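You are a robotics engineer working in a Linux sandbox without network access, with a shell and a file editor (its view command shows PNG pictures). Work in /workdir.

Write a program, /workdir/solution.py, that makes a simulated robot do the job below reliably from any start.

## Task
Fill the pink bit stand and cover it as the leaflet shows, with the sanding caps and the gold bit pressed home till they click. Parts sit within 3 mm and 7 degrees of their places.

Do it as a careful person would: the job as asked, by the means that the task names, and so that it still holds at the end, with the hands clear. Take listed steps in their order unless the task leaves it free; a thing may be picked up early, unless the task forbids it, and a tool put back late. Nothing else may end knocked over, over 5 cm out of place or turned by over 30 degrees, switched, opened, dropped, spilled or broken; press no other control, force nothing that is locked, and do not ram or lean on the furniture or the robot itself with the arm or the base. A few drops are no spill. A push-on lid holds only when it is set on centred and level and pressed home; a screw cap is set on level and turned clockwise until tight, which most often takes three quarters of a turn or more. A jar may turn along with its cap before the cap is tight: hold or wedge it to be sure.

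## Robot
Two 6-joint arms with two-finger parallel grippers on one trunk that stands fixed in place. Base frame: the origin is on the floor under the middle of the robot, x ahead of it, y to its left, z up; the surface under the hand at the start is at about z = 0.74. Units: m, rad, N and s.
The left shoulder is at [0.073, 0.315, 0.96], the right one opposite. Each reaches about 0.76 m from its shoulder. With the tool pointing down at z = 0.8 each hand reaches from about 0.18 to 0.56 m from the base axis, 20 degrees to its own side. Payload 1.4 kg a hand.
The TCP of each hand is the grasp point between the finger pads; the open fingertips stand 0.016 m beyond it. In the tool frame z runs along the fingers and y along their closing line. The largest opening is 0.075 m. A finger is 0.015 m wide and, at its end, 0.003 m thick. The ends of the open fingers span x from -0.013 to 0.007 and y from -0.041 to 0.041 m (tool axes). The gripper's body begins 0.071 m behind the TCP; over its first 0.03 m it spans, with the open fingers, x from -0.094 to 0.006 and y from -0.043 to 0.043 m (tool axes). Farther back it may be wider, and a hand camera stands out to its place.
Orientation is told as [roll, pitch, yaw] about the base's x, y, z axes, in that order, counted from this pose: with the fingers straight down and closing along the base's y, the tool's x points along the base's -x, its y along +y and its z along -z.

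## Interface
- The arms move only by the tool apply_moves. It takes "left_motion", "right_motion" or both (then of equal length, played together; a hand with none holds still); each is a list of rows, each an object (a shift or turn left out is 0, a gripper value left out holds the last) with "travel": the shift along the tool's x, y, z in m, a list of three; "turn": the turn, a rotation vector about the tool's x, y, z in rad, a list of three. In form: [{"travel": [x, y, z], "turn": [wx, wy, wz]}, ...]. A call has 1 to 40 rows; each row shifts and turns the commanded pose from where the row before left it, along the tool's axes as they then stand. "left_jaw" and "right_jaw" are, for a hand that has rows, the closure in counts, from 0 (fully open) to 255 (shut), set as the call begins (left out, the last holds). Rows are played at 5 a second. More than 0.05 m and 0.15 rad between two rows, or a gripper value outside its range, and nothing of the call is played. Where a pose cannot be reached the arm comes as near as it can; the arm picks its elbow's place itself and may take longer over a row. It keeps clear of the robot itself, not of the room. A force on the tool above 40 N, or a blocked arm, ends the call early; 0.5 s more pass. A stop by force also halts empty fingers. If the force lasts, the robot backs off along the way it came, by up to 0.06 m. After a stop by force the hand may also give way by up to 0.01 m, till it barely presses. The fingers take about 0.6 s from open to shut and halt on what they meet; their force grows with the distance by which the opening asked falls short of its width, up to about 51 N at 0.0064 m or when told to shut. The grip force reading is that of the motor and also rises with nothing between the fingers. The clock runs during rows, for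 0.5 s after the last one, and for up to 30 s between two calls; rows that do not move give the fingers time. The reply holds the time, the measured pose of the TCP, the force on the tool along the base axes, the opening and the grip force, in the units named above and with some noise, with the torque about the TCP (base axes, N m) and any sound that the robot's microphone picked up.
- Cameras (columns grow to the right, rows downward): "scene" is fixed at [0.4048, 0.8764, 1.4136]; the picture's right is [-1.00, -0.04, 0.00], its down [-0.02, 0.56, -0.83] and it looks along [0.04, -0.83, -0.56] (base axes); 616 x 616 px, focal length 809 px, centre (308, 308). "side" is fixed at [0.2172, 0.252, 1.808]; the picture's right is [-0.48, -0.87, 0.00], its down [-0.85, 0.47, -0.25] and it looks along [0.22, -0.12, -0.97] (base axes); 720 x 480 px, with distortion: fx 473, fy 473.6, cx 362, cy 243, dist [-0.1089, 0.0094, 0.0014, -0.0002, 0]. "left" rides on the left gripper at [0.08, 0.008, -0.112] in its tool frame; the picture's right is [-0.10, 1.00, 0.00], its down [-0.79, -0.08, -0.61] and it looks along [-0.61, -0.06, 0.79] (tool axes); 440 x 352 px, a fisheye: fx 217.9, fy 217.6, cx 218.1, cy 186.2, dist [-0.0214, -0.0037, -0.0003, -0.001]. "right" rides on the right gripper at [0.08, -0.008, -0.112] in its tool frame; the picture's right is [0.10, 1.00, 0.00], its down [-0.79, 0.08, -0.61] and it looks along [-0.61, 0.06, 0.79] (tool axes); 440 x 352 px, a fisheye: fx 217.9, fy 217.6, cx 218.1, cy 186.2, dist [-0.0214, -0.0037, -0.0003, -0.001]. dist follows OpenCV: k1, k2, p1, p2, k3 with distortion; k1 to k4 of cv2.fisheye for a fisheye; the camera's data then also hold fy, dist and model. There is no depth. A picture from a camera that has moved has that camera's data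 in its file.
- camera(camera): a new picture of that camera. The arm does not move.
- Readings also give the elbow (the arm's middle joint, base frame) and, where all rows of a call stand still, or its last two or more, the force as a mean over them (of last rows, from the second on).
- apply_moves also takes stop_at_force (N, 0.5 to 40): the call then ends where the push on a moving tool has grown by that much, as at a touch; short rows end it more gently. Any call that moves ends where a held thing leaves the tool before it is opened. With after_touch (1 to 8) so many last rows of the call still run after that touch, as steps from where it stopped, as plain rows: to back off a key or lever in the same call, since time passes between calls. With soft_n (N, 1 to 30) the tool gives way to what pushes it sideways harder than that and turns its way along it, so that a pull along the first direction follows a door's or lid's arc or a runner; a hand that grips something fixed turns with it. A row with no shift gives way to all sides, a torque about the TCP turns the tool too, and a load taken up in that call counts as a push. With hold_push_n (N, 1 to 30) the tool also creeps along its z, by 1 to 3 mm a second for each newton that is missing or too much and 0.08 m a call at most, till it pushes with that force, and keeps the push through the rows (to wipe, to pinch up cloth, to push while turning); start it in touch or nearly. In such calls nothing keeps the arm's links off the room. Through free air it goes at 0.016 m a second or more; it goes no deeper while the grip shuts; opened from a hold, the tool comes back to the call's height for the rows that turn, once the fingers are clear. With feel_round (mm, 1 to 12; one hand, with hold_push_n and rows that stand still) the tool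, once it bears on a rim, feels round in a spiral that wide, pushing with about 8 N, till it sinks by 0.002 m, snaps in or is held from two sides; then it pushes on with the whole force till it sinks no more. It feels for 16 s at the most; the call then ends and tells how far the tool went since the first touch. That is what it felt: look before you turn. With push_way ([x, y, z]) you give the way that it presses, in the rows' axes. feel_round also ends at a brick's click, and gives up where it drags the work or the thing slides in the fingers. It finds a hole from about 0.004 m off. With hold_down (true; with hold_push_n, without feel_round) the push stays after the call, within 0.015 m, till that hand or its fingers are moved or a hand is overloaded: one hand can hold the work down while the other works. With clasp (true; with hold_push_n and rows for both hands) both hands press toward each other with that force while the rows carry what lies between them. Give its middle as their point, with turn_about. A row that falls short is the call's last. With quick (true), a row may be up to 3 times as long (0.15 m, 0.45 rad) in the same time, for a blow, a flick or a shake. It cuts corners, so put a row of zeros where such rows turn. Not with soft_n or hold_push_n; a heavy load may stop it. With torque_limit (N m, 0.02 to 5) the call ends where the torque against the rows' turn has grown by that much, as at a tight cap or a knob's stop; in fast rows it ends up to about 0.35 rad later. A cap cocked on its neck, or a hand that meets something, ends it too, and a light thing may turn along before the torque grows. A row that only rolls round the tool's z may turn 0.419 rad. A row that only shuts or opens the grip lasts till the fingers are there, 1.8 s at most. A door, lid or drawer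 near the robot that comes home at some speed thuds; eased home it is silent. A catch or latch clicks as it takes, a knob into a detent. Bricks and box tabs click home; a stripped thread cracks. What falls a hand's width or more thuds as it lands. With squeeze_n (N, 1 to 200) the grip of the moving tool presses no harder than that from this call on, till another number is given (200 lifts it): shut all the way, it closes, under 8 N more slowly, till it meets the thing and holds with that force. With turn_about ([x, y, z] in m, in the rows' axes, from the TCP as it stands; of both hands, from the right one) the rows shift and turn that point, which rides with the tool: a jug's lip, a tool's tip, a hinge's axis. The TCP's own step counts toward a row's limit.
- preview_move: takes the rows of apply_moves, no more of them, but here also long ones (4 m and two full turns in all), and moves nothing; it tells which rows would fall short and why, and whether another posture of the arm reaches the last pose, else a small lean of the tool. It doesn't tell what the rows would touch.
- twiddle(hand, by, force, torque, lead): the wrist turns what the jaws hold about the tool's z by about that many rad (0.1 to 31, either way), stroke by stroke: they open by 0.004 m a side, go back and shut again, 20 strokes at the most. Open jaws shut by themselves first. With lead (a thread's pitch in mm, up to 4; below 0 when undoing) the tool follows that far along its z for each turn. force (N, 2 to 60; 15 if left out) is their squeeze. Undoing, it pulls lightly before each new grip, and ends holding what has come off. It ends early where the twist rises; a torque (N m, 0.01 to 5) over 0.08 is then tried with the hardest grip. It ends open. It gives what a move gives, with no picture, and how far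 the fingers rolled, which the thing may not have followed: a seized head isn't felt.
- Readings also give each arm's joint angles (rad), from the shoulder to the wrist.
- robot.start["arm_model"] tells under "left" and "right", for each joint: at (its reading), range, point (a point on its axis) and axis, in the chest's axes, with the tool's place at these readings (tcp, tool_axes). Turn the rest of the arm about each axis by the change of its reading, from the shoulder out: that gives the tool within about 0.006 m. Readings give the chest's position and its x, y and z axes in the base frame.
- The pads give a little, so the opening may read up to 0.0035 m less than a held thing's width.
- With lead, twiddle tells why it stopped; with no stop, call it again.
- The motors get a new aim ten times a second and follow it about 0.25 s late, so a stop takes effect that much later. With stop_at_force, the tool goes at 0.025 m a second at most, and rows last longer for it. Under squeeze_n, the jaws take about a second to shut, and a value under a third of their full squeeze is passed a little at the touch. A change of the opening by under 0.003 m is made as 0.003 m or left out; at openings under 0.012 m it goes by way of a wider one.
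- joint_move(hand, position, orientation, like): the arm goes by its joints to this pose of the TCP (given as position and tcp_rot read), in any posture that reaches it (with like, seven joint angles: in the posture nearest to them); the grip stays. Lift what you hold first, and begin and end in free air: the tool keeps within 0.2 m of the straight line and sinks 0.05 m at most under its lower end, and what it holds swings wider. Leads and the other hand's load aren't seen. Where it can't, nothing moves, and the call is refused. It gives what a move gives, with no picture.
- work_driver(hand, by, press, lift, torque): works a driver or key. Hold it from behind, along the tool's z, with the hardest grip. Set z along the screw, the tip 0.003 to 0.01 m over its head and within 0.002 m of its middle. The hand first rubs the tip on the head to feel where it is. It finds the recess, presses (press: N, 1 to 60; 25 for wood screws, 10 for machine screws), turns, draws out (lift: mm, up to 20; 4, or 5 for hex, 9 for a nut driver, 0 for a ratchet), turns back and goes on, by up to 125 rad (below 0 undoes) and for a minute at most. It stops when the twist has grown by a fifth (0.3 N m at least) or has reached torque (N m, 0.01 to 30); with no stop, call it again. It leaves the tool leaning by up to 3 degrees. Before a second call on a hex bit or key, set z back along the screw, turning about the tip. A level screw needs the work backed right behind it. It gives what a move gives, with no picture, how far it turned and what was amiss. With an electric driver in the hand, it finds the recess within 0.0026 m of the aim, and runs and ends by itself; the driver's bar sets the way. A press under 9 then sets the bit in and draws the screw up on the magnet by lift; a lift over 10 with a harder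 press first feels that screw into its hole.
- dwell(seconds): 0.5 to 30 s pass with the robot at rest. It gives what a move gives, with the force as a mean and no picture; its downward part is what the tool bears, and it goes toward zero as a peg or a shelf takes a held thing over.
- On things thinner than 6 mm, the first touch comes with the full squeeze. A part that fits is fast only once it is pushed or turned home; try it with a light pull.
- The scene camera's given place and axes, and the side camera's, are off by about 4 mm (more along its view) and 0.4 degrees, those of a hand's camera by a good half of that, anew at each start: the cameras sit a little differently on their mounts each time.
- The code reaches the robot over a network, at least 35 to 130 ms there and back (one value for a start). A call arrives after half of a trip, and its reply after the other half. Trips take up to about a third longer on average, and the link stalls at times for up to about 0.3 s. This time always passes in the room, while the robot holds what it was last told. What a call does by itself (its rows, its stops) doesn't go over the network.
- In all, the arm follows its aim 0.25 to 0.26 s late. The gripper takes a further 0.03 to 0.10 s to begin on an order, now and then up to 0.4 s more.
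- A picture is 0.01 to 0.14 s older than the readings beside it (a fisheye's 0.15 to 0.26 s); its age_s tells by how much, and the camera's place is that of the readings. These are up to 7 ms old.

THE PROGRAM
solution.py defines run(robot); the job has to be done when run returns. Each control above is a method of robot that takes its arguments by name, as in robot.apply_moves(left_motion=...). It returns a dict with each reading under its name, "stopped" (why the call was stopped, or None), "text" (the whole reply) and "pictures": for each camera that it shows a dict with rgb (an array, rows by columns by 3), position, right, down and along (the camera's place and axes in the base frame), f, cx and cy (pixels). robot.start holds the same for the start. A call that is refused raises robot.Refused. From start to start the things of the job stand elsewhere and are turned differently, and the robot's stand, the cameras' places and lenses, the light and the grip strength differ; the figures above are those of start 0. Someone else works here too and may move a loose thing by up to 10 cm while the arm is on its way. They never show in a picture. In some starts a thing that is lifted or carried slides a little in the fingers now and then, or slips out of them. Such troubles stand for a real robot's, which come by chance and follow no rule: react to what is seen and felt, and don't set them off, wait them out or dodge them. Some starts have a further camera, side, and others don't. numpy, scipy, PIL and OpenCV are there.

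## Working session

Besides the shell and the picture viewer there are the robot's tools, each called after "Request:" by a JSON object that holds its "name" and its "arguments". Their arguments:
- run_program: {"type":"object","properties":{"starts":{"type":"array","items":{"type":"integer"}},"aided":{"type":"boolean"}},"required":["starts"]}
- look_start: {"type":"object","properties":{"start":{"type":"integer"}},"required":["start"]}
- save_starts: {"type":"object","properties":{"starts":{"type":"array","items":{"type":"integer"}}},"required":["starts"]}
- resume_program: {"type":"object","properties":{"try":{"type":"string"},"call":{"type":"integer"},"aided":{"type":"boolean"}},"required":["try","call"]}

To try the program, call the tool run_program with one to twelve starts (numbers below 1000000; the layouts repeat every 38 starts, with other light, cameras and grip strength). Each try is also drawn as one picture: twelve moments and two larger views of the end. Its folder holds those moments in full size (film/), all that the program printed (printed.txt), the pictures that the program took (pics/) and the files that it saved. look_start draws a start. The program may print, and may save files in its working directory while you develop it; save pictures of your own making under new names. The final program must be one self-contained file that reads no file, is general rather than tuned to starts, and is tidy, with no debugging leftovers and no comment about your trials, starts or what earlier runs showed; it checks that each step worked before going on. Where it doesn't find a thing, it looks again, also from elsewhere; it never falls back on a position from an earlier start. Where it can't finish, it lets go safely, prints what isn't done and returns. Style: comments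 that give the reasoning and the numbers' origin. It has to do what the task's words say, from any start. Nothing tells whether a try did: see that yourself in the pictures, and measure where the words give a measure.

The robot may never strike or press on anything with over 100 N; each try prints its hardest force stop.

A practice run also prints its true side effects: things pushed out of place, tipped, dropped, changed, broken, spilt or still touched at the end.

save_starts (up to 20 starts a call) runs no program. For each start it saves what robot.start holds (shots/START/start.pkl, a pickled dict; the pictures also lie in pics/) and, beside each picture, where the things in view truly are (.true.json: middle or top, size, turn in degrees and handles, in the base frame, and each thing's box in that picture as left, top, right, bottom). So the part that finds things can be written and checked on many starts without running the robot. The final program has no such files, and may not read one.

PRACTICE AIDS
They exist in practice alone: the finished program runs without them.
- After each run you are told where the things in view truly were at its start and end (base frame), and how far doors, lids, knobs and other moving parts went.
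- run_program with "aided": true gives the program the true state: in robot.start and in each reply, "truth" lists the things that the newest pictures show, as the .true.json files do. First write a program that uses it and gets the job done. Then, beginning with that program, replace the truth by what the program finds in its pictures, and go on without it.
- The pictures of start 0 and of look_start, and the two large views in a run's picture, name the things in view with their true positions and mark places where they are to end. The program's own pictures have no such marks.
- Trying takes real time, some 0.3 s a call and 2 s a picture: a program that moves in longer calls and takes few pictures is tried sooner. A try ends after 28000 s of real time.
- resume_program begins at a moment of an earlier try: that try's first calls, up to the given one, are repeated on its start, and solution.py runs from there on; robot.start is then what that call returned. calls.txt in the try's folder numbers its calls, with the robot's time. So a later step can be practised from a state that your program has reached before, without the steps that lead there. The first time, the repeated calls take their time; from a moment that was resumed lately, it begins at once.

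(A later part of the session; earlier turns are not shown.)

```bash
cd /workdir; sed -n 1,420p src/k_job.py
```

```text
from j_scene import *


# ---------------------------------------------------------------- the job

SIZES = ("small", "medium", "large")
STEPS = [("orange", "blue", "green"), ("yellow", "pink", "white"), tuple(size + " mandrel" for size in SIZES),
         tuple(size + " cap" for size in SIZES), ("purple", "red"), ("cover",), ("handpiece",), ("gold",)]
ATTEMPTS = 9                       # for each thing; laying it out to take it anew uses one up
PIN_RISK = 0.75                    # beyond this the tray is better not held down at all
COVER_SEAT = UP * STAND_BOXES[0].high[2]
CUP_FLOOR = np.array([*CUP[:2], STAND_BOXES[0].high[2]])
COLLET = CUP_FLOOR + UP * make_parts()["handpiece"].length


class Socket:
    """A place in the stand's frame for a part's foot. The foot meets it at the mouth, is surely in from
    one depth on, is let go at another and comes to rest at a third. play scales the search for it."""

    def __init__(self, mouth, sure, let_go, rest, play=MM):
        self.mouth, self.sure, self.let_go, self.play = mouth, sure, let_go, play
        self.seat = frame(None, mouth - UP * rest)


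class Job:
    def __init__(self, robot):
        self.rig = Rig(robot)
        self.scene = Scene(self.rig)
        self.tracker, self.parts = self.rig.tracker, self.scene.parts
        self.done, self.doubts = set(), []
        self.tried = {name: [] for step in STEPS for name in step}      # grasps, so that the next differs
        self.bias = dict.fromkeys(HANDS, np.array([-0.5 * MM, 0]))       # where holes have turned out to be
        self.collet = COLLET               # the handpiece's top, in the stand's frame
        self.part = self.grip = None       # what is held, and how
        self.pinning = None                # the hand that holds the tray down
        self.cover_seat = None             # the one of its two like places that the held cover is to take

    def stand(self):
        return self.tracker.body("stand")

    def socket(self, part):
        """The holes have a cone from 1 mm over the block's top to 1 mm under it. A cap comes to rest on
        its mandrel's collar, and the mandrel tapers for its top 4 mm."""
        if part.name in HOLES:
            return Socket(HOLES[part.name] + UP * MM, 6.5 * MM, 11 * MM, HOLE_DEPTH + MM)
        if part.is_cap:
            mandrel = self.parts[part.name.replace("cap", "mandrel")]
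            shaft = mandrel.length - mandrel.profile[0, 0]
            top = HOLES[mandrel.name] + UP * (mandrel.length - HOLE_DEPTH)
            return Socket(top, 6 * MM, min(shaft - 2.5 * MM, 12 * MM), shaft, 1.3 * MM)
        if part.name == "handpiece":
            depth = CUP[2] - CUP_FLOOR[2]
            return Socket(CUP, 30 * MM, depth - MM, depth, 1.6 * MM)
        return Socket(self.collet, 6.5 * MM, 11 * MM, HOLE_DEPTH)

    def goal(self, part):
        """The part's frame when it is let go, and the loose things to keep clear of then."""
        socket = self.socket(part)
        below = self.parts.get(part.name.replace("cap", "mandrel"))
        return self.stand() @ frame(None, socket.mouth - UP * socket.let_go), self.scene.loose(part, below)

    def onward(self, part):
        goal, loose = self.goal(part)
        return {hand: goal_risks(self.rig.arms[hand], part, goal, self.scene.fixed(), loose) for hand in HANDS}

    # ------------------------------------------------------------ taking and laying down

    def wedged(self, part):
        """Whether a bit sticks in the tray's block beside the holes, or has withstood a plain pull."""
        foot, neck = carry(inverse(self.tracker.body("tray")), [part.point(0), part.point(HOLE_DEPTH)])
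        astray = norm((TRAY_HOLES - neck)[:, :2]).min() > 2 * MM or self.tried[part.name]
        return bool(part.is_bit and part.axis[2] > 0.6 and TRAY_BOXES[1].distance(foot) < 0.5 * MM and astray)

    def kin(self, part):
        """The parts that are still to be placed and differ from this one only by their size."""
        return [p for p in self.parts.values() if p.colour == part.colour and p.name not in self.scene.seats]

    def plan(self, part, onward=None, ignored=()):
        """At a wedged bit the nearer hand pulls, as one at full stretch is too soft, and the other holds
        the tray down if there is room for it."""
        arms, fixed, loose = self.rig.arms, self.scene.fixed(), self.scene.loose(*ignored)
        near, far = sorted(HANDS, key=lambda hand: norm(part.centre - SHOULDER[hand]))
        wedged = self.wedged(part)

        def grasp(hand, loose):
            later = onward and onward[hand]
            return best_grasp(arms[hand], hand, part, later, fixed, loose, self.tried[part.name], wedged)

        plan = grasp(near, loose)
        if not wedged:
            in_reach = norm(part.centre - SHOULDER[far]) < 0.8
            return min(plan, grasp(far, loose) if in_reach else Plan(), key=lambda plan: plan.risk)
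        pin = best_pin(arms[far], far, self.tracker.body("tray"), part, fixed, loose)
        if pin.risk < PIN_RISK:
            holder = arm_balls(arms[far], arms[far].angles(pin.pose)) + (0, 0, 0, 4 * MM)
            beside = grasp(near, Room([], [loose.balls, holder]))
            if pin.risk + beside.risk - plan.risk < PIN_RISK:
                beside.pin, plan = pin, beside
        plan.wedged = True
        return plan

    def choose(self, part):
        """The least risky next move: take the part to its goal, lay it out, or lay out one that is in
        its way. Returns the part to take, the grasp, and whether it is for the goal."""
        direct = self.plan(part, self.onward(part))
        options = [(direct.risk, part, direct, True)]
        if direct.risk > 0.17 and part.name != "handpiece":
            aside = self.plan(part)
            options.append((aside.risk + 0.1, part, aside, False))
        for other in self.parts.values():
            if (min(o[0] for o in options) > 0.3 and other is not part and other.centre is not None
                    and other.name not in self.scene.seats and norm(other.centre - part.centre) < 0.05):
                first = self.plan(other)
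                options.append((first.risk + self.plan(part, None, [other]).risk + 0.1, other, first, False))
        DEV.log("options", [(round(o[0], 2), o[1].name, o[3]) for o in options])  #DEV
        risk, *choice = min(options, key=lambda option: option[0])
        if risk > 1:
            raise Setback("no way to take the " + part.name)
        return choice

    def hold(self, part, grip):
        self.part, self.grip = part, grip
        self.scene.loads[grip.hand] = part.balls(grip.held)

    def drop(self):
        """The hand no longer has its load; it will be looked for from under the fingers on."""
        hand = self.grip.hand
        if self.part and self.part.centre is None:
            self.part.lose(np.r_[self.rig.pose(hand)[:2, 3], TABLE + 0.01])
        self.scene.loads[hand], self.part, self.grip = NO_LOAD, None, None

    def descend(self, hand, origin, goal):
        """Come down on a place from over it; the last stretch is short, so that it is straight. Returns
        by how much the place is missed."""
        for height, tries in ((0.012, 3), (0, 2)):
            self.rig.bring(hand, origin, goal + UP * height)
            miss = self.rig.settle(hand, origin, goal + UP * height, tries=tries)
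        return norm(miss)

    def pin_tray(self, pin):
        rig, scene, tray = self.rig, self.scene, self.tracker.body("tray")
        scene.stow(OTHER[pin.hand])
        rig.travel(pin.hand, shifted(pin.pose, UP * 0.04), scene.room(), jaw=0)
        scene.look(pin.hand)
        if not alike(tray, self.tracker.body("tray")):
            raise Setback("the tray is no longer where it was")
        self.pinning = pin.hand
        self.descend(pin.hand, THUMB, carry(pin.pose, THUMB))
        self.press(pin.hand, THUMB, 16, rig.clicks, 5 * MM)

    def unpin(self):
        """The hand that holds the tray leaves last, as it lies under the other."""
        hand, self.pinning = self.pinning, None
        if hand:
            self.scene.stow(OTHER[hand])
            for _ in range(2):                 # the first stage mostly unbends the arm
                self.rig.rise(hand, 0.025)

    def draw_out(self, hand):
        """A wedged shank withstands a jerk, in which the head only slides in the fingers, but it yields to
        a steady pull of 10 N by some 0.1 mm a second. The hand's camera tells how far the tray comes along;
        the first 2 mm of that are the arm's flexing. A tray that is not held down lifts at about 3 N.
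        The head may creep in the fingers all the same, so the bit counts as free only when the hand has
        drawn the lengths of both head and hole, and the tray is seen to stay behind."""
        rig, tray = self.rig, self.tracker.body("tray")
        start, spot, lift = carry(rig.pose(hand), PINCH), None, 0
        pace = max(2.5 / len(self.tried[self.part.name]), 0.9) * MM        # each new try is more patient
        for _ in range(220):
            seen = self.scene.sight_tray(hand, tray)
            if seen is not None:
                tray, spot = seen, carry(inverse(seen), start) if spot is None else spot
                lift = (carry(tray, spot) - start)[2]
            drawn = (carry(rig.pose(hand), PINCH) - start)[2] - lift
            DEV.draw(self, lift, drawn, tray)  #DEV
            if seen is not None and drawn > 40 * MM:
                return
            if seen is None and (drawn > 60 * MM or not self.pinning):
                raise Setback("the tray is out of sight")
            allowed = min((7 if self.pinning else 3.5) * MM - lift, (rig.push(hand) + 13) * 0.5 * MM)
            if allowed < 1.5 * MM and drawn > HOLE_DEPTH + 10 * MM:        # the head has crept too far
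                break
            rig.move(hand, UP * np.clip(allowed, -2 * MM, pace), hold=38)
            self.still_held()
        raise Setback("the pull does not free the " + self.part.name)

    def take(self, part, plan):
        rig, scene, hand, height = self.rig, self.scene, plan.hand, way_down(part)[-1]
        DEV.plan("take", part, plan)  #DEV
        self.tried[part.name].append(plan.pose)
        scene.stow(OTHER[hand])
        if plan.pin: DEV.log("pin", plan.pin.risk, (carry(plan.pin.pose, THUMB) - part.centre) / MM, plan.pin.pose[:3, 2])  #DEV
        if plan.pin:
            self.pin_tray(plan.pin)
        rig.travel(hand, shifted(plan.pose, UP * height), scene.room(), jaw=plan.opening)
        shift = scene.recheck(part, hand)
        miss = self.descend(hand, PINCH, carry(plan.pose, PINCH) + shift)
        DEV.log("miss", (carry(plan.pose, PINCH) + shift - carry(rig.pose(hand), PINCH)) / MM, "push", rig.push(hand))  #DEV
        DEV.snap(hand, "down", scene)  #DEV
        self.tracker.loosen("tray", TOUCHED * (6 if plan.wedged else 1))
        if miss > 4 * MM:                      # in free air it is under 2.5 mm
            raise Setback("the fingers do not get round the " + part.name)
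        width = rig.grasp(hand, GENTLE if part.is_cap else FIRM)
        DEV.log("width", width / MM, "planned", round(plan.width / MM, 1))  #DEV
        # It may be another size than it was taken for, or have turned in the fingers. The pads give by 2 mm.
        sizes = np.ravel([(plan.width, 2 * p.radius, 2 * p.collar, p.length) for p in self.kin(part)])
        if rig.empty(hand) or not (np.abs(width - sizes + 0.2 * MM).min() < 2 * MM or part.is_bit and width < plan.width):
            scene.ghosts.append(part.centre)
            rig.jaws(hand, max(plan.opening, width + LET_GO))
            raise Setback("the fingers did not close on the " + part.name)
        way = part.axis if part.is_bit and part.axis[2] > 0.8 else UP         # out of its hole
        part.lose(part.centre)
        self.hold(part, plan)
        if not plan.wedged:
            rig.move(hand, way * 0.5 * height, 0.01)
        elif not attempt(self.draw_out, hand):
            self.let_go()
            raise Setback("the " + part.name + " has to be taken anew")
        rig.rise(hand, 0.6 * height)
        self.unpin()
        self.still_held()

    def still_held(self):
        if self.rig.empty(self.grip.hand):
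            raise Setback("it slipped out of the fingers")

    def lay_out(self):
        """Put the held part on the bare end of the table, pointing the way that suits its goal."""
        rig, scene, part, grip = self.rig, self.scene, self.part, self.grip
        later = {hand: risks[SLANTS.searchsorted(54 * DEG)] for hand, risks in self.onward(part).items()}
        marks = np.array([self.tracker.body(name)[:3, 3] for name in ("tray", "stand")])
        plan, lying = best_lay(rig.arms, grip, part, later, scene.fixed(), scene.loose(), marks)
        DEV.plan("lay", part, plan)  #DEV
        if lying is None:
            raise Setback("nowhere to lay the " + part.name)
        scene.stow(OTHER[grip.hand])
        rig.travel(grip.hand, shifted(plan.pose, UP * 0.035), scene.room(), scene.loads[grip.hand])
        scene.look(grip.hand)
        self.descend(grip.hand, PINCH, carry(plan.pose, PINCH))
        rig.jaws(grip.hand, max(plan.opening, rig.opening(grip.hand) + LET_GO))
        rig.rise(grip.hand, 0.045)
        rig.grasp(grip.hand, FIRM)
        if not rig.empty(grip.hand):
            raise Setback("the " + part.name + " has stayed between the fingers")
        part.put(lying)
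        self.tried[part.name].clear()
        self.drop()

    def measure(self):
        """Show the held part to the other hand. It may turn out to be another size than it was taken for."""
        rig, scene, grip, hand = self.rig, self.scene, self.grip, self.grip.hand
        scene.stow(OTHER[hand])
        width = rig.opening(hand) + MM
        kin = [p for p in self.kin(self.part) if p.radius - 0.6 * MM < width / 2 < max(p.radius, p.collar) + MM]
        for showing, looking in gauge_poses(rig.arms, hand, Room(scene.boxes(), [scene.balls()])):
            rig.travel(hand, showing, scene.room(), scene.loads[hand])
            rig.travel(OTHER[hand], looking, scene.room(), jaw=0.004)
            picture = rig.picture(OTHER[hand])
            scene.stow(OTHER[hand])
            self.still_held()
            view = side_view(picture, rig.pose(hand), width)
            if not view: DEV.save(picture, "nofingers", width=width, hand=hand)  #DEV
            fits = [(*gauge(view, part, grip.held), part) for part in kin or [self.part] if view]
            share, held, part = max(fits, key=lambda f: f[0] + 0.05 * (f[2] is self.part), default=(0, None, None))
            DEV.gauge(view, fits, grip, width)  #DEV
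            if share > 0.5:
                break
        if share <= 0.5:
            raise Setback("how the " + self.part.name + " is held is not to be seen")
        if part is not self.part:
            self.part.centre, self.part.axis = part.centre, part.axis
            part.lose(None)
        grip.held, grip.width, part.gauged = held, width, True
        self.hold(part, grip)

    # ------------------------------------------------------------ putting in

    def sink(self, hand, origin, level, depths):
        """Lower a point of the tool to depths under a level, stage by stage, until it is stopped: it then
        lags behind the command, by about a millimetre for 2.5 N. Returns the depth reached and the lag."""
        rig = self.rig
        free, asked = rig.push(hand), level - carry(rig.pose(hand), origin)[2]
        for depth in depths:
            rig.move(hand, -UP * (depth - asked), 0.004)
            asked, reached = depth, level - carry(rig.pose(hand), origin)[2]
            if asked - reached > (1.3 * MM if rig.push(hand) > free + 4.5 else 4 * MM):
                break
        return reached, asked - reached

    def watch_goal(self):
        """A picture of the holding hand; returns whether it tells where the goal is. The handpiece
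        leans anew whenever it is touched, so its collet is sighted itself."""
        view = self.scene.look(self.grip.hand, self.scene.marks)
        if self.part.name != "gold":
            return bool(view.marks)
        found = find_collet([view], carry(self.stand(), self.collet), 6 * MM)
        if found is not None:
            self.collet = carry(inverse(self.stand()), found)
        return found is not None

    def thread(self, pokes=12):
        """Feel for a hole with the held part's foot. Each poke that is stopped speaks against the ground
        it touched, and the next goes where the hole is then likeliest. Returns whether it went in."""
        rig, hand, foot = self.rig, self.grip.hand, self.grip.held[:3, 3]
        ahead = unit((rig.pose(hand)[:3, 2] - rig.pose(hand)[:3, 0]) * (1, 1, 0))
        axes = np.array([ahead, cross(UP, ahead)])
        steps = np.arange(-5, 5.1, 0.25)
        spots = grid(steps, steps, 0)[..., :2]
        chance = np.exp(-np.sum((spots / (1.1, 0.9)) ** 2, -1) / 2) + 0.04 * np.exp(-np.sum(spots ** 2, -1) / 12)
        spots = self.bias[hand] + spots * self.socket(self.part).play
        for poke in range(pokes):
            if poke % 3 == 0 or self.part.name == "gold":
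                self.watch_goal()
            socket = self.socket(self.part)
            mouth = carry(self.stand(), socket.mouth)
            spot = spots.reshape(-1, 2)[ndimage.gaussian_filter(chance, 2).argmax()]
            rig.bring(hand, foot, mouth + spot @ axes + UP * 3.5 * MM)
            rig.settle(hand, foot, mouth + spot @ axes + UP * 2.5 * MM, 0.5 * socket.play, 3)
            start = axes @ (carry(rig.pose(hand), foot) - mouth)
            depth, lag = self.sink(hand, foot, mouth[2], np.linspace(3 * MM, socket.let_go, int(socket.let_go / (2.8 * MM)) + 1))
            self.tracker.loosen("stand", TOUCHED / 2)
            end = axes @ (carry(rig.pose(hand), foot) - mouth)
            DEV.log("poke", spot / MM, start / MM, end / MM, "depth", round(depth / MM, 1), "lag", round(lag / MM, 1), "push", rig.push(hand), DEV.truth(self.part, self, carry(rig.pose(hand), foot)))  #DEV
            self.still_held()
            if depth > socket.sure:
                self.bias[hand] = self.bias[hand] + 0.3 * (end - self.bias[hand]) * (MM / socket.play) ** 2
                return True
            for touched in (start, end):
                chance *= 1 - 0.7 * np.exp(-np.sum(((spots - touched) / (0.65 * socket.play)) ** 2, -1) / 2)
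            rig.move(hand, UP * (depth + lag + 7 * MM))
        return False

    def press(self, hand, origin, most, clicks, step=2.2 * MM):
        """Push straight down until more than so many clicks have been heard or the force is reached. The
        soft arm would slide outward under the load, so each step also takes back the drift. Returns
        whether the tool met anything: it may seem to sink by 0.6 mm for each newton, but not by more."""
        rig = self.rig
        spot = carry(rig.pose(hand), origin)
        for _ in range(30):
            moved = carry(rig.pose(hand), origin) - spot
            if rig.clicks > clicks or rig.push(hand) > most or norm(moved[:2]) > 6 * MM:
                break
            if -moved[2] > 12 * MM + 0.6 * MM * max(rig.push(hand), 0):
                return False
            rig.move(hand, -0.9 * moved * (1, 1, 0) - UP * step)
            DEV.log("  press", (carry(rig.pose(hand), origin) - spot) / MM, rig.push(hand), rig.clicks - clicks)  #DEV
        return True

    def ease(self, hand, aim):
        """Take the command back to where it was before a push, so that the tool leaves along its way in."""
        rig = self.rig
        rig.follow(hand, rig.straight(hand, rig.pose(hand), shifted(rig.pose(hand), aim[:3, 3] - rig.aim[hand][:3, 3])), 0.01)

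    def thumb(self, hand, top, most, clicks):
        """Press on a point with the shut fingertips, as upright as the arm can hold them there."""
        rig, scene = self.rig, self.scene
        azimuth, tilt = (a.ravel() for a in np.meshgrid(bearing(hand, top) + np.arange(-90, 91, 15) * DEG, SLANTS))
        poses = placed(tool_axes(azimuth, tilt), top, THUMB)
        under = Room([], [scene.balls()[norm((scene.balls()[:, :3] - top)[:, :2]) > 6 * MM]])
        risks = pose_risks(rig.arms[hand], poses, 0, scene.fixed(), under, (0, 0.02)) + 0.15 * tilt ** 2
        rig.travel(hand, shifted(poses[risks.argmin()], UP * 0.02), scene.room(), jaw=0)
        before = self.stand()
        scene.look(hand, scene.marks)
        top = carry(self.stand() @ inverse(before), top)
        rig.bring(hand, THUMB, top + UP * 4 * MM)
        rig.settle(hand, THUMB, top + UP * 2.5 * MM)
        unloaded = rig.aim[hand]
        self.press(hand, THUMB, most, clicks)
        self.ease(hand, unloaded)
        rig.rise(hand, 0.03)

    def over_goal(self):
        """Carry the held part to just over its goal. The stand is looked at first from where nothing in
        it can be hit, as it may have been moved."""
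        rig, scene, part, grip, hand = self.rig, self.scene, self.part, self.grip, self.grip.hand
        for _ in range(3):
            stand, (goal, loose) = self.stand(), self.goal(part)
            poses, risks = goal_plan(rig.arms[hand], goal, grip.held, grip.width, scene.fixed(), loose, way_down(part))
            DEV.log("goal risk", risks.min().round(2), "slant", round(slant_of(grip.held) / DEG))  #DEV
            if risks.min() > 0.4:
                raise Setback("the " + part.name + " cannot be put in as it is held")
            over = shifted(poses[risks.argmin()], UP * (self.socket(part).let_go + 0.04))
            rig.travel(hand, over, scene.room(), scene.loads[hand])
            self.still_held()
            if not self.watch_goal():
                scene.find_landmark("stand", OTHER[hand])
                scene.stow(OTHER[hand])
            if alike(stand, self.stand()):
                return rig.bring(hand, grip.held[:3, 3], carry(self.stand(), self.socket(part).mouth) + UP * 0.012)
        raise Setback("the stand does not stay put")

    def put_in(self, clicks):
        """Take the held part to its place and let it go there. If it does not go in, it may have moved
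        in the fingers, so it is measured again. The handpiece mirrors the room and cannot be measured."""
        rig, hand = self.rig, self.grip.hand
        for _ in range(2):
            if self.part.name != "handpiece":
                self.measure()
            part, grip = self.part, self.grip
            if part.name == "gold":
                self.find_top(OTHER[hand])
                self.scene.stow(OTHER[hand])
            self.over_goal()
            if self.thread() and (part.name != "gold" or self.press(hand, grip.held[:3, 3], 30, clicks)):
                rig.jaws(hand, grip.width + LET_GO)
                part.put(self.stand() @ self.socket(part).seat)
                self.drop()
                rig.rise(hand, way_down(part)[-1])
                return part
            DEV.log("again")  #DEV
            rig.rise(hand, way_down(part)[-1] + 0.015)
        raise Setback("the " + self.part.name + " did not go in")

    def confirm(self, part, hand, clicks):
        """See that a part sits in its place, and press it home if it has to click or is stuck high."""
        scene, seat = self.scene, self.socket(part).seat
        if part.name == "handpiece":
            scene.seats[part.name] = seat
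            return self.find_top()
        within = 4 * MM
        if part.name == "gold":                    # it leans to and fro with the handpiece
```

```bash
cd /workdir; sed -n 420,620p src/k_job.py
```

```text
        if part.name == "gold":                    # it leans to and fro with the handpiece
            seat, within = frame(None, (*CUP[:2], seat[2, 3])), 11 * MM
        must_click = part.is_cap or part.name == "gold"
        for most in (22, 34, 34, 0):
            errors = (scene.seat_error(part, seat, scene.scan(part.centre, count, CLOSE, scene.marks, hand, 45 * DEG), within)
                      for count in (2, 4))
            error = next((error for error in errors if error is not None), None)
            if error is None:
                raise Setback("the " + part.name + " is not in its place")
            home = self.rig.clicks > clicks if must_click else error[2] < 2.5 * MM
            if home or not most:
                break
            top = carry(self.stand() @ seat, UP * part.length) + error * (1 if part.name == "gold" else (0.5, 0.5, 1))
            self.thumb(hand, top, most if must_click else 8, clicks)
        scene.seats[part.name] = seat
        if not home:
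            self.doubts.append("the " + part.name + " is in its place, but not surely home")

    def find_top(self, hand="right"):
        """The handpiece has some play in its cup, so its collet has to be looked for."""
        top = self.scene.locate_collet("stand", COLLET, hand)
        self.collet = carry(inverse(self.stand()), top)

    def install(self, part):
        """One attempt to get a part into its place."""
        if part.name == "handpiece":
            top = self.scene.locate_collet("plate", HOLDER + UP * part.length)
            part.put(frame(None, top - UP * part.length))
        else:
            self.scene.locate(part)
        part, plan, for_goal = self.choose(part)
        self.take(part, plan)
        if not for_goal:
            return self.lay_out()
        clicks = self.rig.clicks
        part = self.put_in(clicks)
        self.confirm(part, plan.hand, clicks)
        self.done.add(part.name)

    # ------------------------------------------------------------ the cover

    def take_cover(self):
        """Take it by the knob, in a way that also suits one of its two like turns on the stand."""
        rig, scene = self.rig, self.scene
        scene.find_landmark("cover")
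        scene.scan(carry(self.tracker.body("cover"), UP * 0.04), 2, (0.2, 0.23), list(LANDMARKS))
        cover, lifts = self.tracker.body("cover"), (0, 0.01, 0.03, 0.12)
        DEV.cover("found", self)  #DEV
        azimuth, tilt, height = (a.ravel() for a in np.meshgrid(SPINS, SLANTS, np.arange(66, 73, 1.5) * MM))
        held = inverse_all(placed(tool_axes(azimuth, tilt), height[:, None] * UP, (0.001, 0, 0.01)))
        own = Room([COVER_BOX]).clearance(inverse_all(held), 0.04)
        keep = (own > 1.5 * MM) & (own < 3.2 * MM)
        held, poses, fixed = held[keep], cover @ inverse_all(held[keep]), scene.fixed("cover")
        options = []
        for hand in HANDS:
            first = pose_risks(rig.arms[hand], poses, 0.04, fixed, scene.loose(), lifts) + 0.1 * tilt[keep] ** 2
            for turn in (0, np.pi):
                seat = frame(rot(UP * turn), COVER_SEAT)
                goals = self.stand() @ seat @ inverse_all(held)
                risks = first + pose_risks(rig.arms[hand], goals, 0.03, fixed, scene.loose(), (0, 0.08))
                risks += 0.02 * norm(rig.arms[hand].angles(goals, 1) - rig.arms[hand].angles(poses, 1))
                i = risks.argmin()
                options.append((Plan(risks[i], hand, poses[i], 0.04, held[i], 0.018), seat))
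        plan, seat = min(options, key=lambda option: option[0].risk)
        DEV.log("cover plan", plan.hand, round(plan.risk, 2), plan.pose[:3, 2].round(2).tolist(), "y in cover", plan.held[1, :3].round(2).tolist())  #DEV
        if plan.risk > 1:
            raise Setback("no way to take the cover")
        scene.stow(OTHER[plan.hand])
        rig.travel(plan.hand, shifted(plan.pose, UP * 0.04), scene.room(), jaw=plan.opening)
        if "cover" not in scene.look(plan.hand, list(LANDMARKS)).marks or gap(cover, self.tracker.body("cover"))[0] > 0.01:
            raise Setback("the cover is no longer where it was")
        DEV.cover("hover", self)  #DEV
        self.descend(plan.hand, PINCH, carry(self.tracker.body("cover") @ inverse(plan.held), PINCH))
        if abs(rig.grasp(plan.hand, FIRM) - 0.017) > 3 * MM:
            rig.jaws(plan.hand, plan.opening)
            raise Setback("the fingers did not close on the cover's knob")
        self.grip = plan
        rims = np.concatenate([box_balls(Box(COVER_BOX.low, (*COVER_BOX.high[:2], z)), 0.012) for z in (0, 0.059)])
        scene.loads[plan.hand] = np.c_[carry(plan.held, rims[:, :3]), rims[:, 3]]
        self.cover_seat = seat
        rig.move(plan.hand, UP * 0.02, 0.008)

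    def watch_cover(self, both):
        """Measure how the cover is held and where it is, in the same pictures as the stand."""
        grip, hand = self.grip, self.grip.hand
        self.still_held()
        self.tracker.place("cover", self.rig.pose(hand) @ grip.held, IN_HAND)
        views = [self.scene.look(hand, ("stand", "cover"))]
        if both:
            middle = carry(self.tracker.body("cover"), UP * 0.02)
            views += self.scene.scan(middle, 1, (0.2, 0.23, 0.26), ("stand", "cover"), OTHER[hand], 45 * DEG)
        DEV.cover("watch " + str([v.marks for v in views]), self)  #DEV
        grip.held = inverse(self.rig.pose(hand)) @ self.tracker.body("cover")

    def cover_error(self, seat):
        """How far the cover's lower corners are from their places, at the most: (sideways, up)."""
        corners = COVER_BOX.corners()[::2]
        off = carry(self.tracker.body("cover"), corners) - carry(self.stand() @ seat, corners)
        return norm(off[:, :2]).max(), off[:, 2].max()

    def put_cover(self):
        rig, scene = self.rig, self.scene
        if not self.grip:
            self.take_cover()
        grip, hand, seat, drop = self.grip, self.grip.hand, self.cover_seat, STAND_TOP - COVER_SEAT[2]

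        def over(height, aside=0):
            return self.stand() @ frame(None, (0, aside, height)) @ seat @ inverse(grip.held)

        rig.rise(hand, max(TABLE + 0.19 - rig.pose(hand)[2, 3], 0.01))
        self.watch_cover(False)
        rig.travel(hand, over(0.08), scene.room("cover"), scene.loads[hand])
        self.watch_cover(False)
        rig.align(hand, over(0.06), grip.held[:3, 3])
        self.watch_cover(False)
        # Pictures tell least well how it is rolled about its length, so further tries go to the sides.
        for aside in np.array([0, 0, 1.3, -1.3, 2.4, -2.4]) * MM:
            rig.align(hand, over(drop + 5 * MM, aside), grip.held[:3, 3])
            self.watch_cover(True)
            rig.align(hand, over(drop + 2.5 * MM, aside), grip.held[:3, 3])
            depth, lag = self.sink(hand, grip.held[:3, 3], TABLE + STAND_TOP, np.array([3, 6, 9, 13]) * MM)
            self.watch_cover(True)
            DEV.log("cover depth", depth / MM, lag / MM, np.array(self.cover_error(seat)) / MM)  #DEV
            if self.cover_error(seat)[1] < 8 * MM:         # it is round the block, and can only fall home
                break
            rig.move(hand, UP * (depth + lag + 6 * MM))
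        rig.jaws(hand, grip.opening)
        self.drop()
        rig.rise(hand, 0.04)
        if not any(self.cover_sits(seat, hand) for _ in range(2)):
            raise Setback("the cover does not sit")
        scene.marks += ("cover",)
        self.done.add("cover")

    def cover_sits(self, seat, hand):
        self.tracker.place("cover", self.tracker.body("cover"), IN_HAND)
        views = self.scene.scan(carry(self.stand(), UP * 0.03), 3, (0.2, 0.23), ("stand", "cover"), hand)
        DEV.cover("end " + str([v.marks for v in views]) + str(np.array(self.cover_error(seat)) / MM), self)  #DEV
        return max(self.cover_error(seat)) < 3.5 * MM and any("cover" in view.marks for view in views)

    # ------------------------------------------------------------ the whole

    def get_clear(self):
        """After a setback: raise the hands, and lay down a part that is still held."""
        rig = self.rig
        if self.grip and rig.empty(self.grip.hand):
            self.drop()
        for hand in HANDS:
            if rig.pose(hand)[2, 3] < TABLE + 0.1 and hand != self.pinning:
                rig.rise(hand, 0.04)
        self.unpin()
        if self.part:
            self.lay_out()

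    def let_go(self):
        """The last resort: lower what is held until it rests on something, and open."""
        if self.grip:
            hand, level = self.grip.hand, self.rig.pose(self.grip.hand)[2, 3]
            if not self.rig.empty(hand):
                attempt(self.sink, hand, np.zeros(3), level, np.arange(1, max((level - TABLE - TIP) / 0.004, 2)) * 0.004)
            self.rig.jaws(hand, max(self.grip.opening, self.rig.opening(hand) + LET_GO))
            self.drop()
            self.rig.rise(hand, 0.06)

    def ready(self, name):
        """A cap needs its mandrel, and the gold bit the handpiece."""
        needs = "handpiece" if name == "gold" else name.replace("cap", "mandrel")
        return name not in self.done and (needs == name or needs in self.done)

    def hardship(self, name):
        """Upright parts go first, and those not yet found last: taking one away may bare another."""
        part = self.parts.get(name)
        return 1 if part is None or part.centre is None else 0.5 * (part.axis[2] < 0.8)

    def work(self):
        if not persist(self.scene.survey):
            return
        for step in STEPS:
            spent = dict.fromkeys(step, 0)
            while todo := [name for name in step if self.ready(name) and spent[name] < ATTEMPTS]:
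                name = min(todo, key=lambda name: spent[name] // 2 + self.hardship(name))
                spent[name] += 1
                DEV.log("=====", name, spent[name], "t", self.rig.reply["time_s"])  #DEV
                worked = attempt(self.put_cover) if name == "cover" else attempt(self.install, self.parts[name])
                if not worked and not persist(self.get_clear):
                    persist(self.let_go)
            persist(self.let_go)


def run(robot):
    job = Job(robot)
    DEV.job = job  #DEV
    job.work()
    for hand in HANDS:
        persist(job.scene.stow, hand)
    missing = [name for step in STEPS for name in step if name not in job.done]
    print("Not done: " + ", ".join(missing + job.doubts) if missing or job.doubts else "All is in its place.")
```

```bash
cd /workdir; cat src/j_scene.py
```

```text
from i_gauge import *


# ---------------------------------------------------------------- what is where

LANDMARK_BOXES = {"tray": TRAY_BOXES, "stand": STAND_BOXES + [CUP_BOX], "plate": [PLATE_BOX, HOLDER_BOX],
                  "cover": [COVER_BOX, KNOB_BOX]}
LEAFLET = Box((-0.006, -0.228, -0.1), (0.3, 0.228, 0.31), None, frame(rot(EY * 32 * DEG)))
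# The robot keeps its hands off its own plinth and shoulders; this is that reach, plus 15 mm.
OWN_BODY = [Box((-1, -0.46, 0), (0.195, 0.46, 0.885)), Box((-1, -0.38, 0), (0.12, 0.38, 1.3))]
# Until a thing is found, the hands keep out of all the room in which it may be. The tops are 30 mm
# over the things', as the arms are not yet learnt then.
UNSEEN = {"tray": Box((0.3, -0.1, 0), (0.8, 0.6, 0.82)), "stand": Box((0.3, -0.4, 0), (0.8, 0.3, 0.82)),
          "plate": Box((0.45, -0.5, 0), (0.8, -0.05, 0.88)), "cover": Box((0.3, -0.55, 0), (0.8, -0.05, 0.85))}
FAR_SIDE = Box((0, -0.7, -0.1), (0.3, 0.7, 0.4), None, flat_frame(0.615, 0, 0) @ LEAFLET.M)
FAIR_FIT = 0.3                     # true parts score some 0.6 to 1, shadows and prints less


def best_pose(part, patches, seed, starts):
    """Fit a part from a wide search and from some likely poses; then try it the other way round."""
    tries = [Fit(part, patches, centre, axis, 1.5 * MM, 0.2) for centre, axis in starts]
    if seed is not None:
        tries.append(Fit(part, patches, seed, UP, 3 * MM, 2))
    best = max(tries, key=lambda fit: fit.score)
    flipped = Fit(part, patches, best.centre, -best.axis, 1.5 * MM, 0.25)
    return max(best, flipped, key=lambda fit: fit.score)


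def find_parts(views, boxes, parts, low, high, taken, ghosts):
    """Poses for parts of one colour between two corners, as {part: fit}. taken are balls that other
    parts fill; ghosts are places where the fingers found nothing."""
    colour = parts[0].colour
    seeds = [p.centre for p in parts if p.centre is not None]
    peaks = colour_peaks(views, boxes, colour, low, high, 9 if colour == "mandrel" else len(parts) + 2)
    for score, peak in peaks:
        if score > 0.3 * peaks[0][0] and all(norm(peak - seed) > 7 * MM for seed in seeds):
            seeds.append(peak)
    places = []
    for seed in seeds:
        patches, fits = Patches(views, seed, colour, boxes, taken), {}
        for part in sorted(parts, key=lambda p: "medium" not in p.name):
            # Standing on end is so narrow a niche that a wide search may pass it by.
            starts = [(seed, UP)] + [(f.centre, f.axis) for f in fits.values()][:1]
            starts += [(p.centre, p.axis) for p in parts if p.centre is seed]
            fits[part] = fit = best_pose(part, patches, seed if part.is_cap or not fits else None, starts)
            fit.merit -= 0.12 * sum(norm(fit.centre - ghost) < 8 * MM for ghost in ghosts)
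            if fit.merit < FAIR_FIT - 0.12:
                break
        places.append(fits)
    kept = []
    for fits in sorted(places, key=lambda fits: -max(f.merit for f in fits.values())):
        best = max(fits.values(), key=lambda f: f.merit)
        if best.merit > FAIR_FIT and np.all(norm(taken[:, :3] - best.centre) > taken[:, 3] + 2 * MM):
            kept.append(fits)
            taken = np.r_[taken, [np.r_[best.centre, 6 * MM]]]
    merit = np.array([[fits[p].merit if p in fits else 0 for fits in kept] for p in parts]).reshape(len(parts), -1)
    merit[merit < FAIR_FIT - 0.05] = 0
    return {parts[i]: kept[j][parts[i]] for i, j in zip(*linear_sum_assignment(-merit)) if merit[i, j] > 0}


def nose_edges(top, eye):
    """The handpiece's nose: its rim and its hole, the foot and the sides of its neck, and the cone below."""
    toward, ring = unit((eye - top) * (1, 1, 0)), circle(16)
    rings = ((5.8, 0, ring), (3.1, 0, ring[::2]), (5.8, 14, ring[ring @ toward > 0.3]))
    edges = [Edges(top + (r * c - depth * UP) * MM, cross(UP, c), c, LIGHT) for r, depth, c in rings]
    for side in (cross(UP, toward), cross(toward, UP)):
        for a, b in ((5.8 * side - 2 * UP, 5.8 * side - 13 * UP), (7 * side - 15 * UP, 9 * side - 26 * UP)):
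            edges.append(Edges(top + np.linspace(a, b, 6) * MM, unit(b - a), side, LIGHT))
    return Edges.join(edges)


def nose_scores(view, top, shifts):
    """How well the nose shows when shifted: 0.15 to 0.45 where it is, and under 0.1 elsewhere. The steel
    mirrors the room, so an edge counts whichever side is darker; the top face is of one even grey."""
    image = cv2.GaussianBlur(np.log(view.rgb + 20), (0, 0), 0.7)
    moved = (view.project(top + shifts) - view.project(top[None]))[:, None]
    uv, normal = nose_edges(top, view.eye).in_picture(view)
    over, along = (norm(view.read(uv + moved + 0.8 * way, image) - view.read(uv + moved - 0.8 * way, image))
                   for way in (normal, normal[:, ::-1] * (1, -1)))
    face = view.read(view.project(top + 4.5 * MM * circle(12)) + moved, image)
    uneven = np.minimum(norm(face - np.median(face, 1, keepdims=True)), 0.3).mean(1)
    return np.mean((over - along) / (over + along + 0.08) * view.shows(uv + moved), 1) - uneven


def find_collet(views, guess, reach):
    """The middle of the handpiece's top, or None. Its height is known twice as well as the rest, which
    settles what a single view leaves open."""
    if not views:
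        return None
    axes = np.array(across(unit(guess - views[0].eye)))
    axes = np.linalg.solve(axes * (4, 4, 1) @ axes.T, axes * (4, 4, 1))
    found = guess
    for step, half in ((0.6 * MM, reach), (0.2 * MM, 0.8 * MM)):
        steps = np.arange(-half, half + step / 2, step)
        heights = steps[np.abs(steps) < 3 * MM] if len(views) > 1 else 0
        shifts = np.stack(np.meshgrid(steps, steps, heights), -1).reshape(-1, 3)
        shifts = shifts if len(views) > 1 else shifts[:, :2] @ axes
        scores = np.mean([nose_scores(view, found, shifts) for view in views], 0)
        found = found + shifts[np.argmax(scores - ((found + shifts - guess) / (0.04, 0.04, 0.02)) ** 2 @ np.ones(3))]
    DEV.log("collet", len(views), round(scores.max(), 2), (found - guess) / MM)  #DEV
    return found if scores.max() > 0.11 else None


CLOSE, WIDE = (0.15, 0.18, 0.22), (0.25, 0.29, 0.33)       # distances to look from
SPOTS = grid([0.3, 0.45, 0.6], np.arange(-0.45, 0.5, 0.18), TABLE + 0.01).reshape(-1, 3)     # views that span the table
USUAL = {"tray": (0.48, 0.2), "stand": (0.47, 0), "plate": (0.54, -0.28), "cover": (0.48, -0.3)}   # where to look first
HAZE = Box((0.33, -0.7, 0), (0.9, 0.7, TABLE + 0.025))     # a hand that only looks stays over whatever may lie there


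class Scene:
    """What is known of the things on the table, and the looking that keeps it true."""

    def __init__(self, rig):
        self.rig, self.tracker, self.parts = rig, rig.tracker, make_parts()
        self.seats = {}                    # for each part that is in its place, its frame in the stand's
        self.loads = dict.fromkeys(HANDS, NO_LOAD)
        self.ghosts = []
        self.leaflet = FAR_SIDE
        self.surveyed = None               # where the tray was when all round it was last looked over
        self.marks = ("stand",)            # the landmarks that tell where the stand is

    def boxes(self, *but):
        return [box.at(self.tracker.body(name)) for name in self.tracker.anchor if name not in but
                for box in LANDMARK_BOXES[name]]

    def balls(self, *but):
        return np.concatenate([NO_LOAD] + [p.balls() for p in self.parts.values()
                                           if p.centre is not None and p not in but])

    def fixed(self, *but):
        boxes = self.boxes(*but)
        unseen = [box for name, box in UNSEEN.items() if name not in self.tracker.anchor or
                  name == "tray" and self.surveyed is None]
        return Room(boxes + unseen + OWN_BODY + [self.leaflet], map(box_balls, boxes))

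    def loose(self, *but):
        return Room([], [self.balls(*but)])

    def room(self, *but):
        return Room(self.fixed(*but).boxes, [self.balls(*but)])

    def stow(self, hand):
        """Park a hand. If the other is in its way, that one goes first."""
        def park(hand):
            if gap(self.rig.pose(hand), PARKED[hand])[0] > 0.04:
                self.rig.travel(hand, PARKED[hand], self.room(), self.loads[hand])

        if not attempt(park, hand):
            park(OTHER[hand])
            park(hand)

    def look(self, hand, marks=("tray", "stand")):
        covers = [ball_cloud(balls) for p in self.parts.values() if p.centre is not None
                  for balls in np.split(p.balls(), [4] if p.is_bit else [])]       # head and shank apart
        covers += [carry(self.rig.pose(h), ball_cloud(load)) for h, load in self.loads.items() if 0 < len(load) < 20]
        view = self.rig.look(hand, marks, covers)
        for name, seat in self.seats.items():
            self.parts[name].put(self.tracker.body("stand") @ seat)
        if "plate" in view.marks and self.parts["handpiece"].last is None and "handpiece" not in self.seats:
            self.parts["handpiece"].put(self.tracker.body("plate") @ frame(None, HOLDER))
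        DEV.view(view, self)  #DEV
        return view

    def sight_tray(self, hand, guess):
        """The tray's frame while a bit in it is pulled at, or None. It may spin about that bit, and it
        need not lie flat, so the arm learns nothing from it."""
        view, pivot = self.look(hand, ()), carry(self.rig.pose(hand), PINCH)
        share, tray = 0.33, None
        for turn in sorted(np.arange(-48, 49, 6) * DEG, key=abs):
            local = view.seen_from(frame(rot(UP * turn), pivot) @ frame(None, -pivot) @ guess)
            edges = tray_edges(local.eye)
            if share < 0.5 and local.shows(local.project(edges.point)).sum() >= 25:
                match = Match(local, edges, np.diag(IN_HAND ** 2))
                if match.share > share:
                    share, tray = match.share, view.pose @ match.seen
        DEV.log("   tray share", share)  #DEV
        if tray is not None and not alike(tray, self.tracker.body("tray")):
            self.tracker.place("tray", flat_frame(*tray[:2, 3], np.arctan2(tray[1, 0], tray[0, 0])))
        return tray

    def scan(self, target, count, distances=CLOSE, marks=None, hand=None, steep=52 * DEG, jaw=0.004):
        """Pictures of a point from some clear, near and unlike places."""
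        rig = self.rig
        marks = marks or (list(LANDMARKS) if target[1] < -0.2 else ("tray", "stand"))
        hand = hand or ("left" if target[1] > 0 else "right")
        if not len(self.loads[OTHER[hand]]):
            self.stow(OTHER[hand])
        room = self.room()
        room.boxes.append(HAZE)
        poses, sight = rig.viewpoints(hand, target, room, distances)
        if not len(poses):
            poses, sight = rig.viewpoints(hand, target, room, WIDE)
        if not len(poses):
            return []
        lines = target - sight[:, None] * np.geomspace(0.08, 0.6, 10)[:, None]
        hidden = np.any(self.room("cover").near(target, 0.2).distance(lines) < MM, 1)
        way, postures = unit(sight), rig.arms[hand].angles(poses)
        worth = (-1.2 * np.log(norm(sight)) - 0.7 * hidden - 0.7 * np.abs(np.arcsin(-way[:, 2]) - steep)
                 + 0.15 * RANDOM.random(len(poses)))
        views, novelty = [], np.ones(len(poses))
        for _ in range(count + 3):
            i = np.argmax(worth + 1.3 * novelty - 0.08 * np.abs(postures - rig.q[hand]).max(1))
            novelty = np.minimum(novelty, angle(way, way[i]))
            if attempt(rig.travel, hand, poses[i], room, NO_LOAD, jaw):
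                views.append(self.look(hand, marks))
            if len(views) == count:
                break
        return views

    def spots(self, near):
        return SPOTS[np.argsort(norm(SPOTS[:, :2] - near[:2]))]

    def find_landmark(self, name, hand=None, **options):
        """Two pictures of a landmark from afar, at first where it was or usually is, then anywhere."""
        first = self.tracker.body(name)[:3, 3] if name in self.tracker.anchor else np.r_[USUAL[name], TABLE]
        marks = [m for m in LANDMARKS if m == name or m in ("tray", *self.marks) and m in self.tracker.anchor]
        for spot in [first, first, *self.spots(first)]:
            views = self.scan(spot, 2, WIDE, marks, hand if spot is first else None, 60 * DEG, **options)
            if any(name in view.marks for view in views):
                return views
        raise Setback("the " + name + " is not to be seen")

    def survey(self):
        """Find everything. The first pictures are taken with open jaws, which place the cameras."""
        for hand in HANDS:
            self.stow(hand)
        views = self.find_landmark("tray", "left", jaw=WIDE_OPEN) + self.find_landmark("stand", "left", jaw=WIDE_OPEN)
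        others = [view for name in ("stand", "plate", "cover") for view in self.find_landmark(name, "right", jaw=WIDE_OPEN)]
        edge = find_leaflet(views + others)
        self.leaflet = FAR_SIDE if edge is None else LEAFLET.at(edge)
        self.survey_parts(views)

    def survey_parts(self, views=()):
        """The parts are in the tray or spilt round it."""
        middle = self.tracker.body("tray")[:3, 3] + UP * 0.015
        views = [*views, *self.scan(middle, 6, (0.18, 0.2, 0.23), hand="left")]
        self.update([view for view in views if "tray" in view.marks], middle, 0.19)
        self.surveyed = self.tracker.body("tray")

    def update(self, views, centre, reach, wanted=None):
        """Take in what some views show within reach of a point. The rings have the bits' colours."""
        views = [view.without([carry(self.tracker.body("stand"), hole + 0.009 * circle(12))
                               for hole in HOLES.values()], 0) for view in views]
        boxes = self.boxes("cover")
        low, high = np.r_[centre[:2] - reach, TABLE + 3 * MM], np.r_[centre[:2] + reach, TABLE + 0.06]
        for colour in COLOURS[BACKGROUNDS:]:
            group = [p for p in self.parts.values() if p.colour == colour and p.name not in self.seats
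                     and (p.centre is None or norm((p.centre - centre)[:2]) < reach - 0.01)]
            doubtful = [p for p in group if p.centre is None or p is wanted or not self.unmoved(p, views, boxes)]
            if doubtful:
                found = find_parts(views, boxes, group, low, high, self.balls(*group), self.ghosts)
                for part in group:
                    if part in found:
                        part.take_fit(found[part].centre, found[part].axis, boxes)
                        DEV.fit(part, found[part], self)  #DEV
                    elif part.centre is not None:
                        DEV.log("lost", part.name)  #DEV
                        part.lose(part.centre)

    def unmoved(self, part, views, boxes):
        fit = Fit(part, Patches(views, part.centre, part.colour, boxes, NO_LOAD), part.centre, part.axis, MM, 0.05)
        return fit.visible < 0.4 or fit.merit > FAIR_FIT + 0.1 and norm(fit.centre - part.centre) < 2.5 * MM

    def locate(self, part):
        """Look afresh at a part and its neighbours; search the table if it is not where it was."""
        self.follow_tray()
        near = next(p for p in (part.centre, part.last, self.tracker.body("tray")[:3, 3]) if p is not None)
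        for spot in [near, near, *self.spots(near)]:
            if part.centre is None:
                self.update(self.scan(spot, 4 if spot is near else 3, (0.2, 0.23, 0.26)), spot, 0.15)
            if part.centre is not None:
                views = self.scan(part.centre, 3)
                by_tray = part.axis[2] > 0.6 or norm(part.centre - self.tracker.body("tray")[:3, 3]) < 0.11
                if by_tray and not any("tray" in view.marks for view in views):
                    self.find_landmark("tray")
                self.update(views, part.centre, 0.06, part)
            if not self.follow_tray() and part.centre is not None:
                return
        raise Setback("the " + part.name + " is not to be found")

    def follow_tray(self):
        """If the tray has moved, so has what was in and round it. Returns whether that was so."""
        moved = not alike(self.surveyed, self.tracker.body("tray"))
        if moved:
            self.survey_parts()
        return moved

    def locate_collet(self, mark, top, hand="right"):
        """The middle of the handpiece's top, which is near a point in a landmark's frame."""
        marks = self.marks if mark == "stand" else ("tray", "stand", "plate")
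        for again in (False, True):
            if again:
                self.find_landmark(mark, hand)
            views = self.scan(carry(self.tracker.body(mark), top), 3, CLOSE, marks, hand, 45 * DEG)
            found = find_collet(views, carry(self.tracker.body(mark), top), 9 * MM)
            if found is not None:
                return found
        raise Setback("the handpiece's top is not to be seen")

    def recheck(self, part, hand):
        """From over a part, just before the hand goes down: by how much it lies off, as this hand sees it."""
        view = self.look(hand)
        if part.colour not in PALETTE:
            return np.zeros(3)
        patches = Patches([view], part.centre, part.colour, self.boxes("cover"), NO_LOAD)
        if not patches.views:
            return np.zeros(3)
        steps = np.arange(-4, 4.1, 0.4) * MM
        shifts = grid(steps, steps, 0).reshape(-1, 3)
        head, _, visible = patches.judge(part, part.centre + shifts, np.tile(part.axis, (len(shifts), 1)))
        quality = head / (visible + 0.05) + 0.3
        i = np.argmax(quality - (norm(shifts) / (10 * MM)) ** 2)
        DEV.log("recheck", round(quality[i], 2), round(visible[i] / patches.weight[0], 2), shifts[i] / MM, view.marks)  #DEV
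        if visible[i] < 0.6 * patches.weight[0]:
            return np.zeros(3)
        if quality[i] < 0.12:
            raise Setback("the " + part.name + " is no longer where it was")
        return 0.7 * shifts[i] * (quality[i] > FAIR_FIT)

    def seat_error(self, part, seat, views, within):
        """How far a part is from a seat in the stand (its frame there), or None if it is not about."""
        goal = self.tracker.body("stand") @ seat
        centre, boxes = carry(goal, UP * part.middle), self.boxes("cover")
        patches = Patches(views, centre, part.colour, boxes, NO_LOAD)
        fit = max((Fit(part, patches, centre + UP * h, UP, 0.3 * within, 0.06) for h in (0, 5 * MM)), key=lambda f: f.score)
        DEV.log("seat", part.name, round(fit.merit, 2), round(fit.quality, 2), round(fit.visible, 2), (fit.centre - centre) / MM, round(angle(fit.axis, UP) / DEG))  #DEV
        if fit.quality > FAIR_FIT and norm((fit.centre - centre)[:2]) < within and fit.axis[2] > 0.9:
            return fit.centre - centre
```

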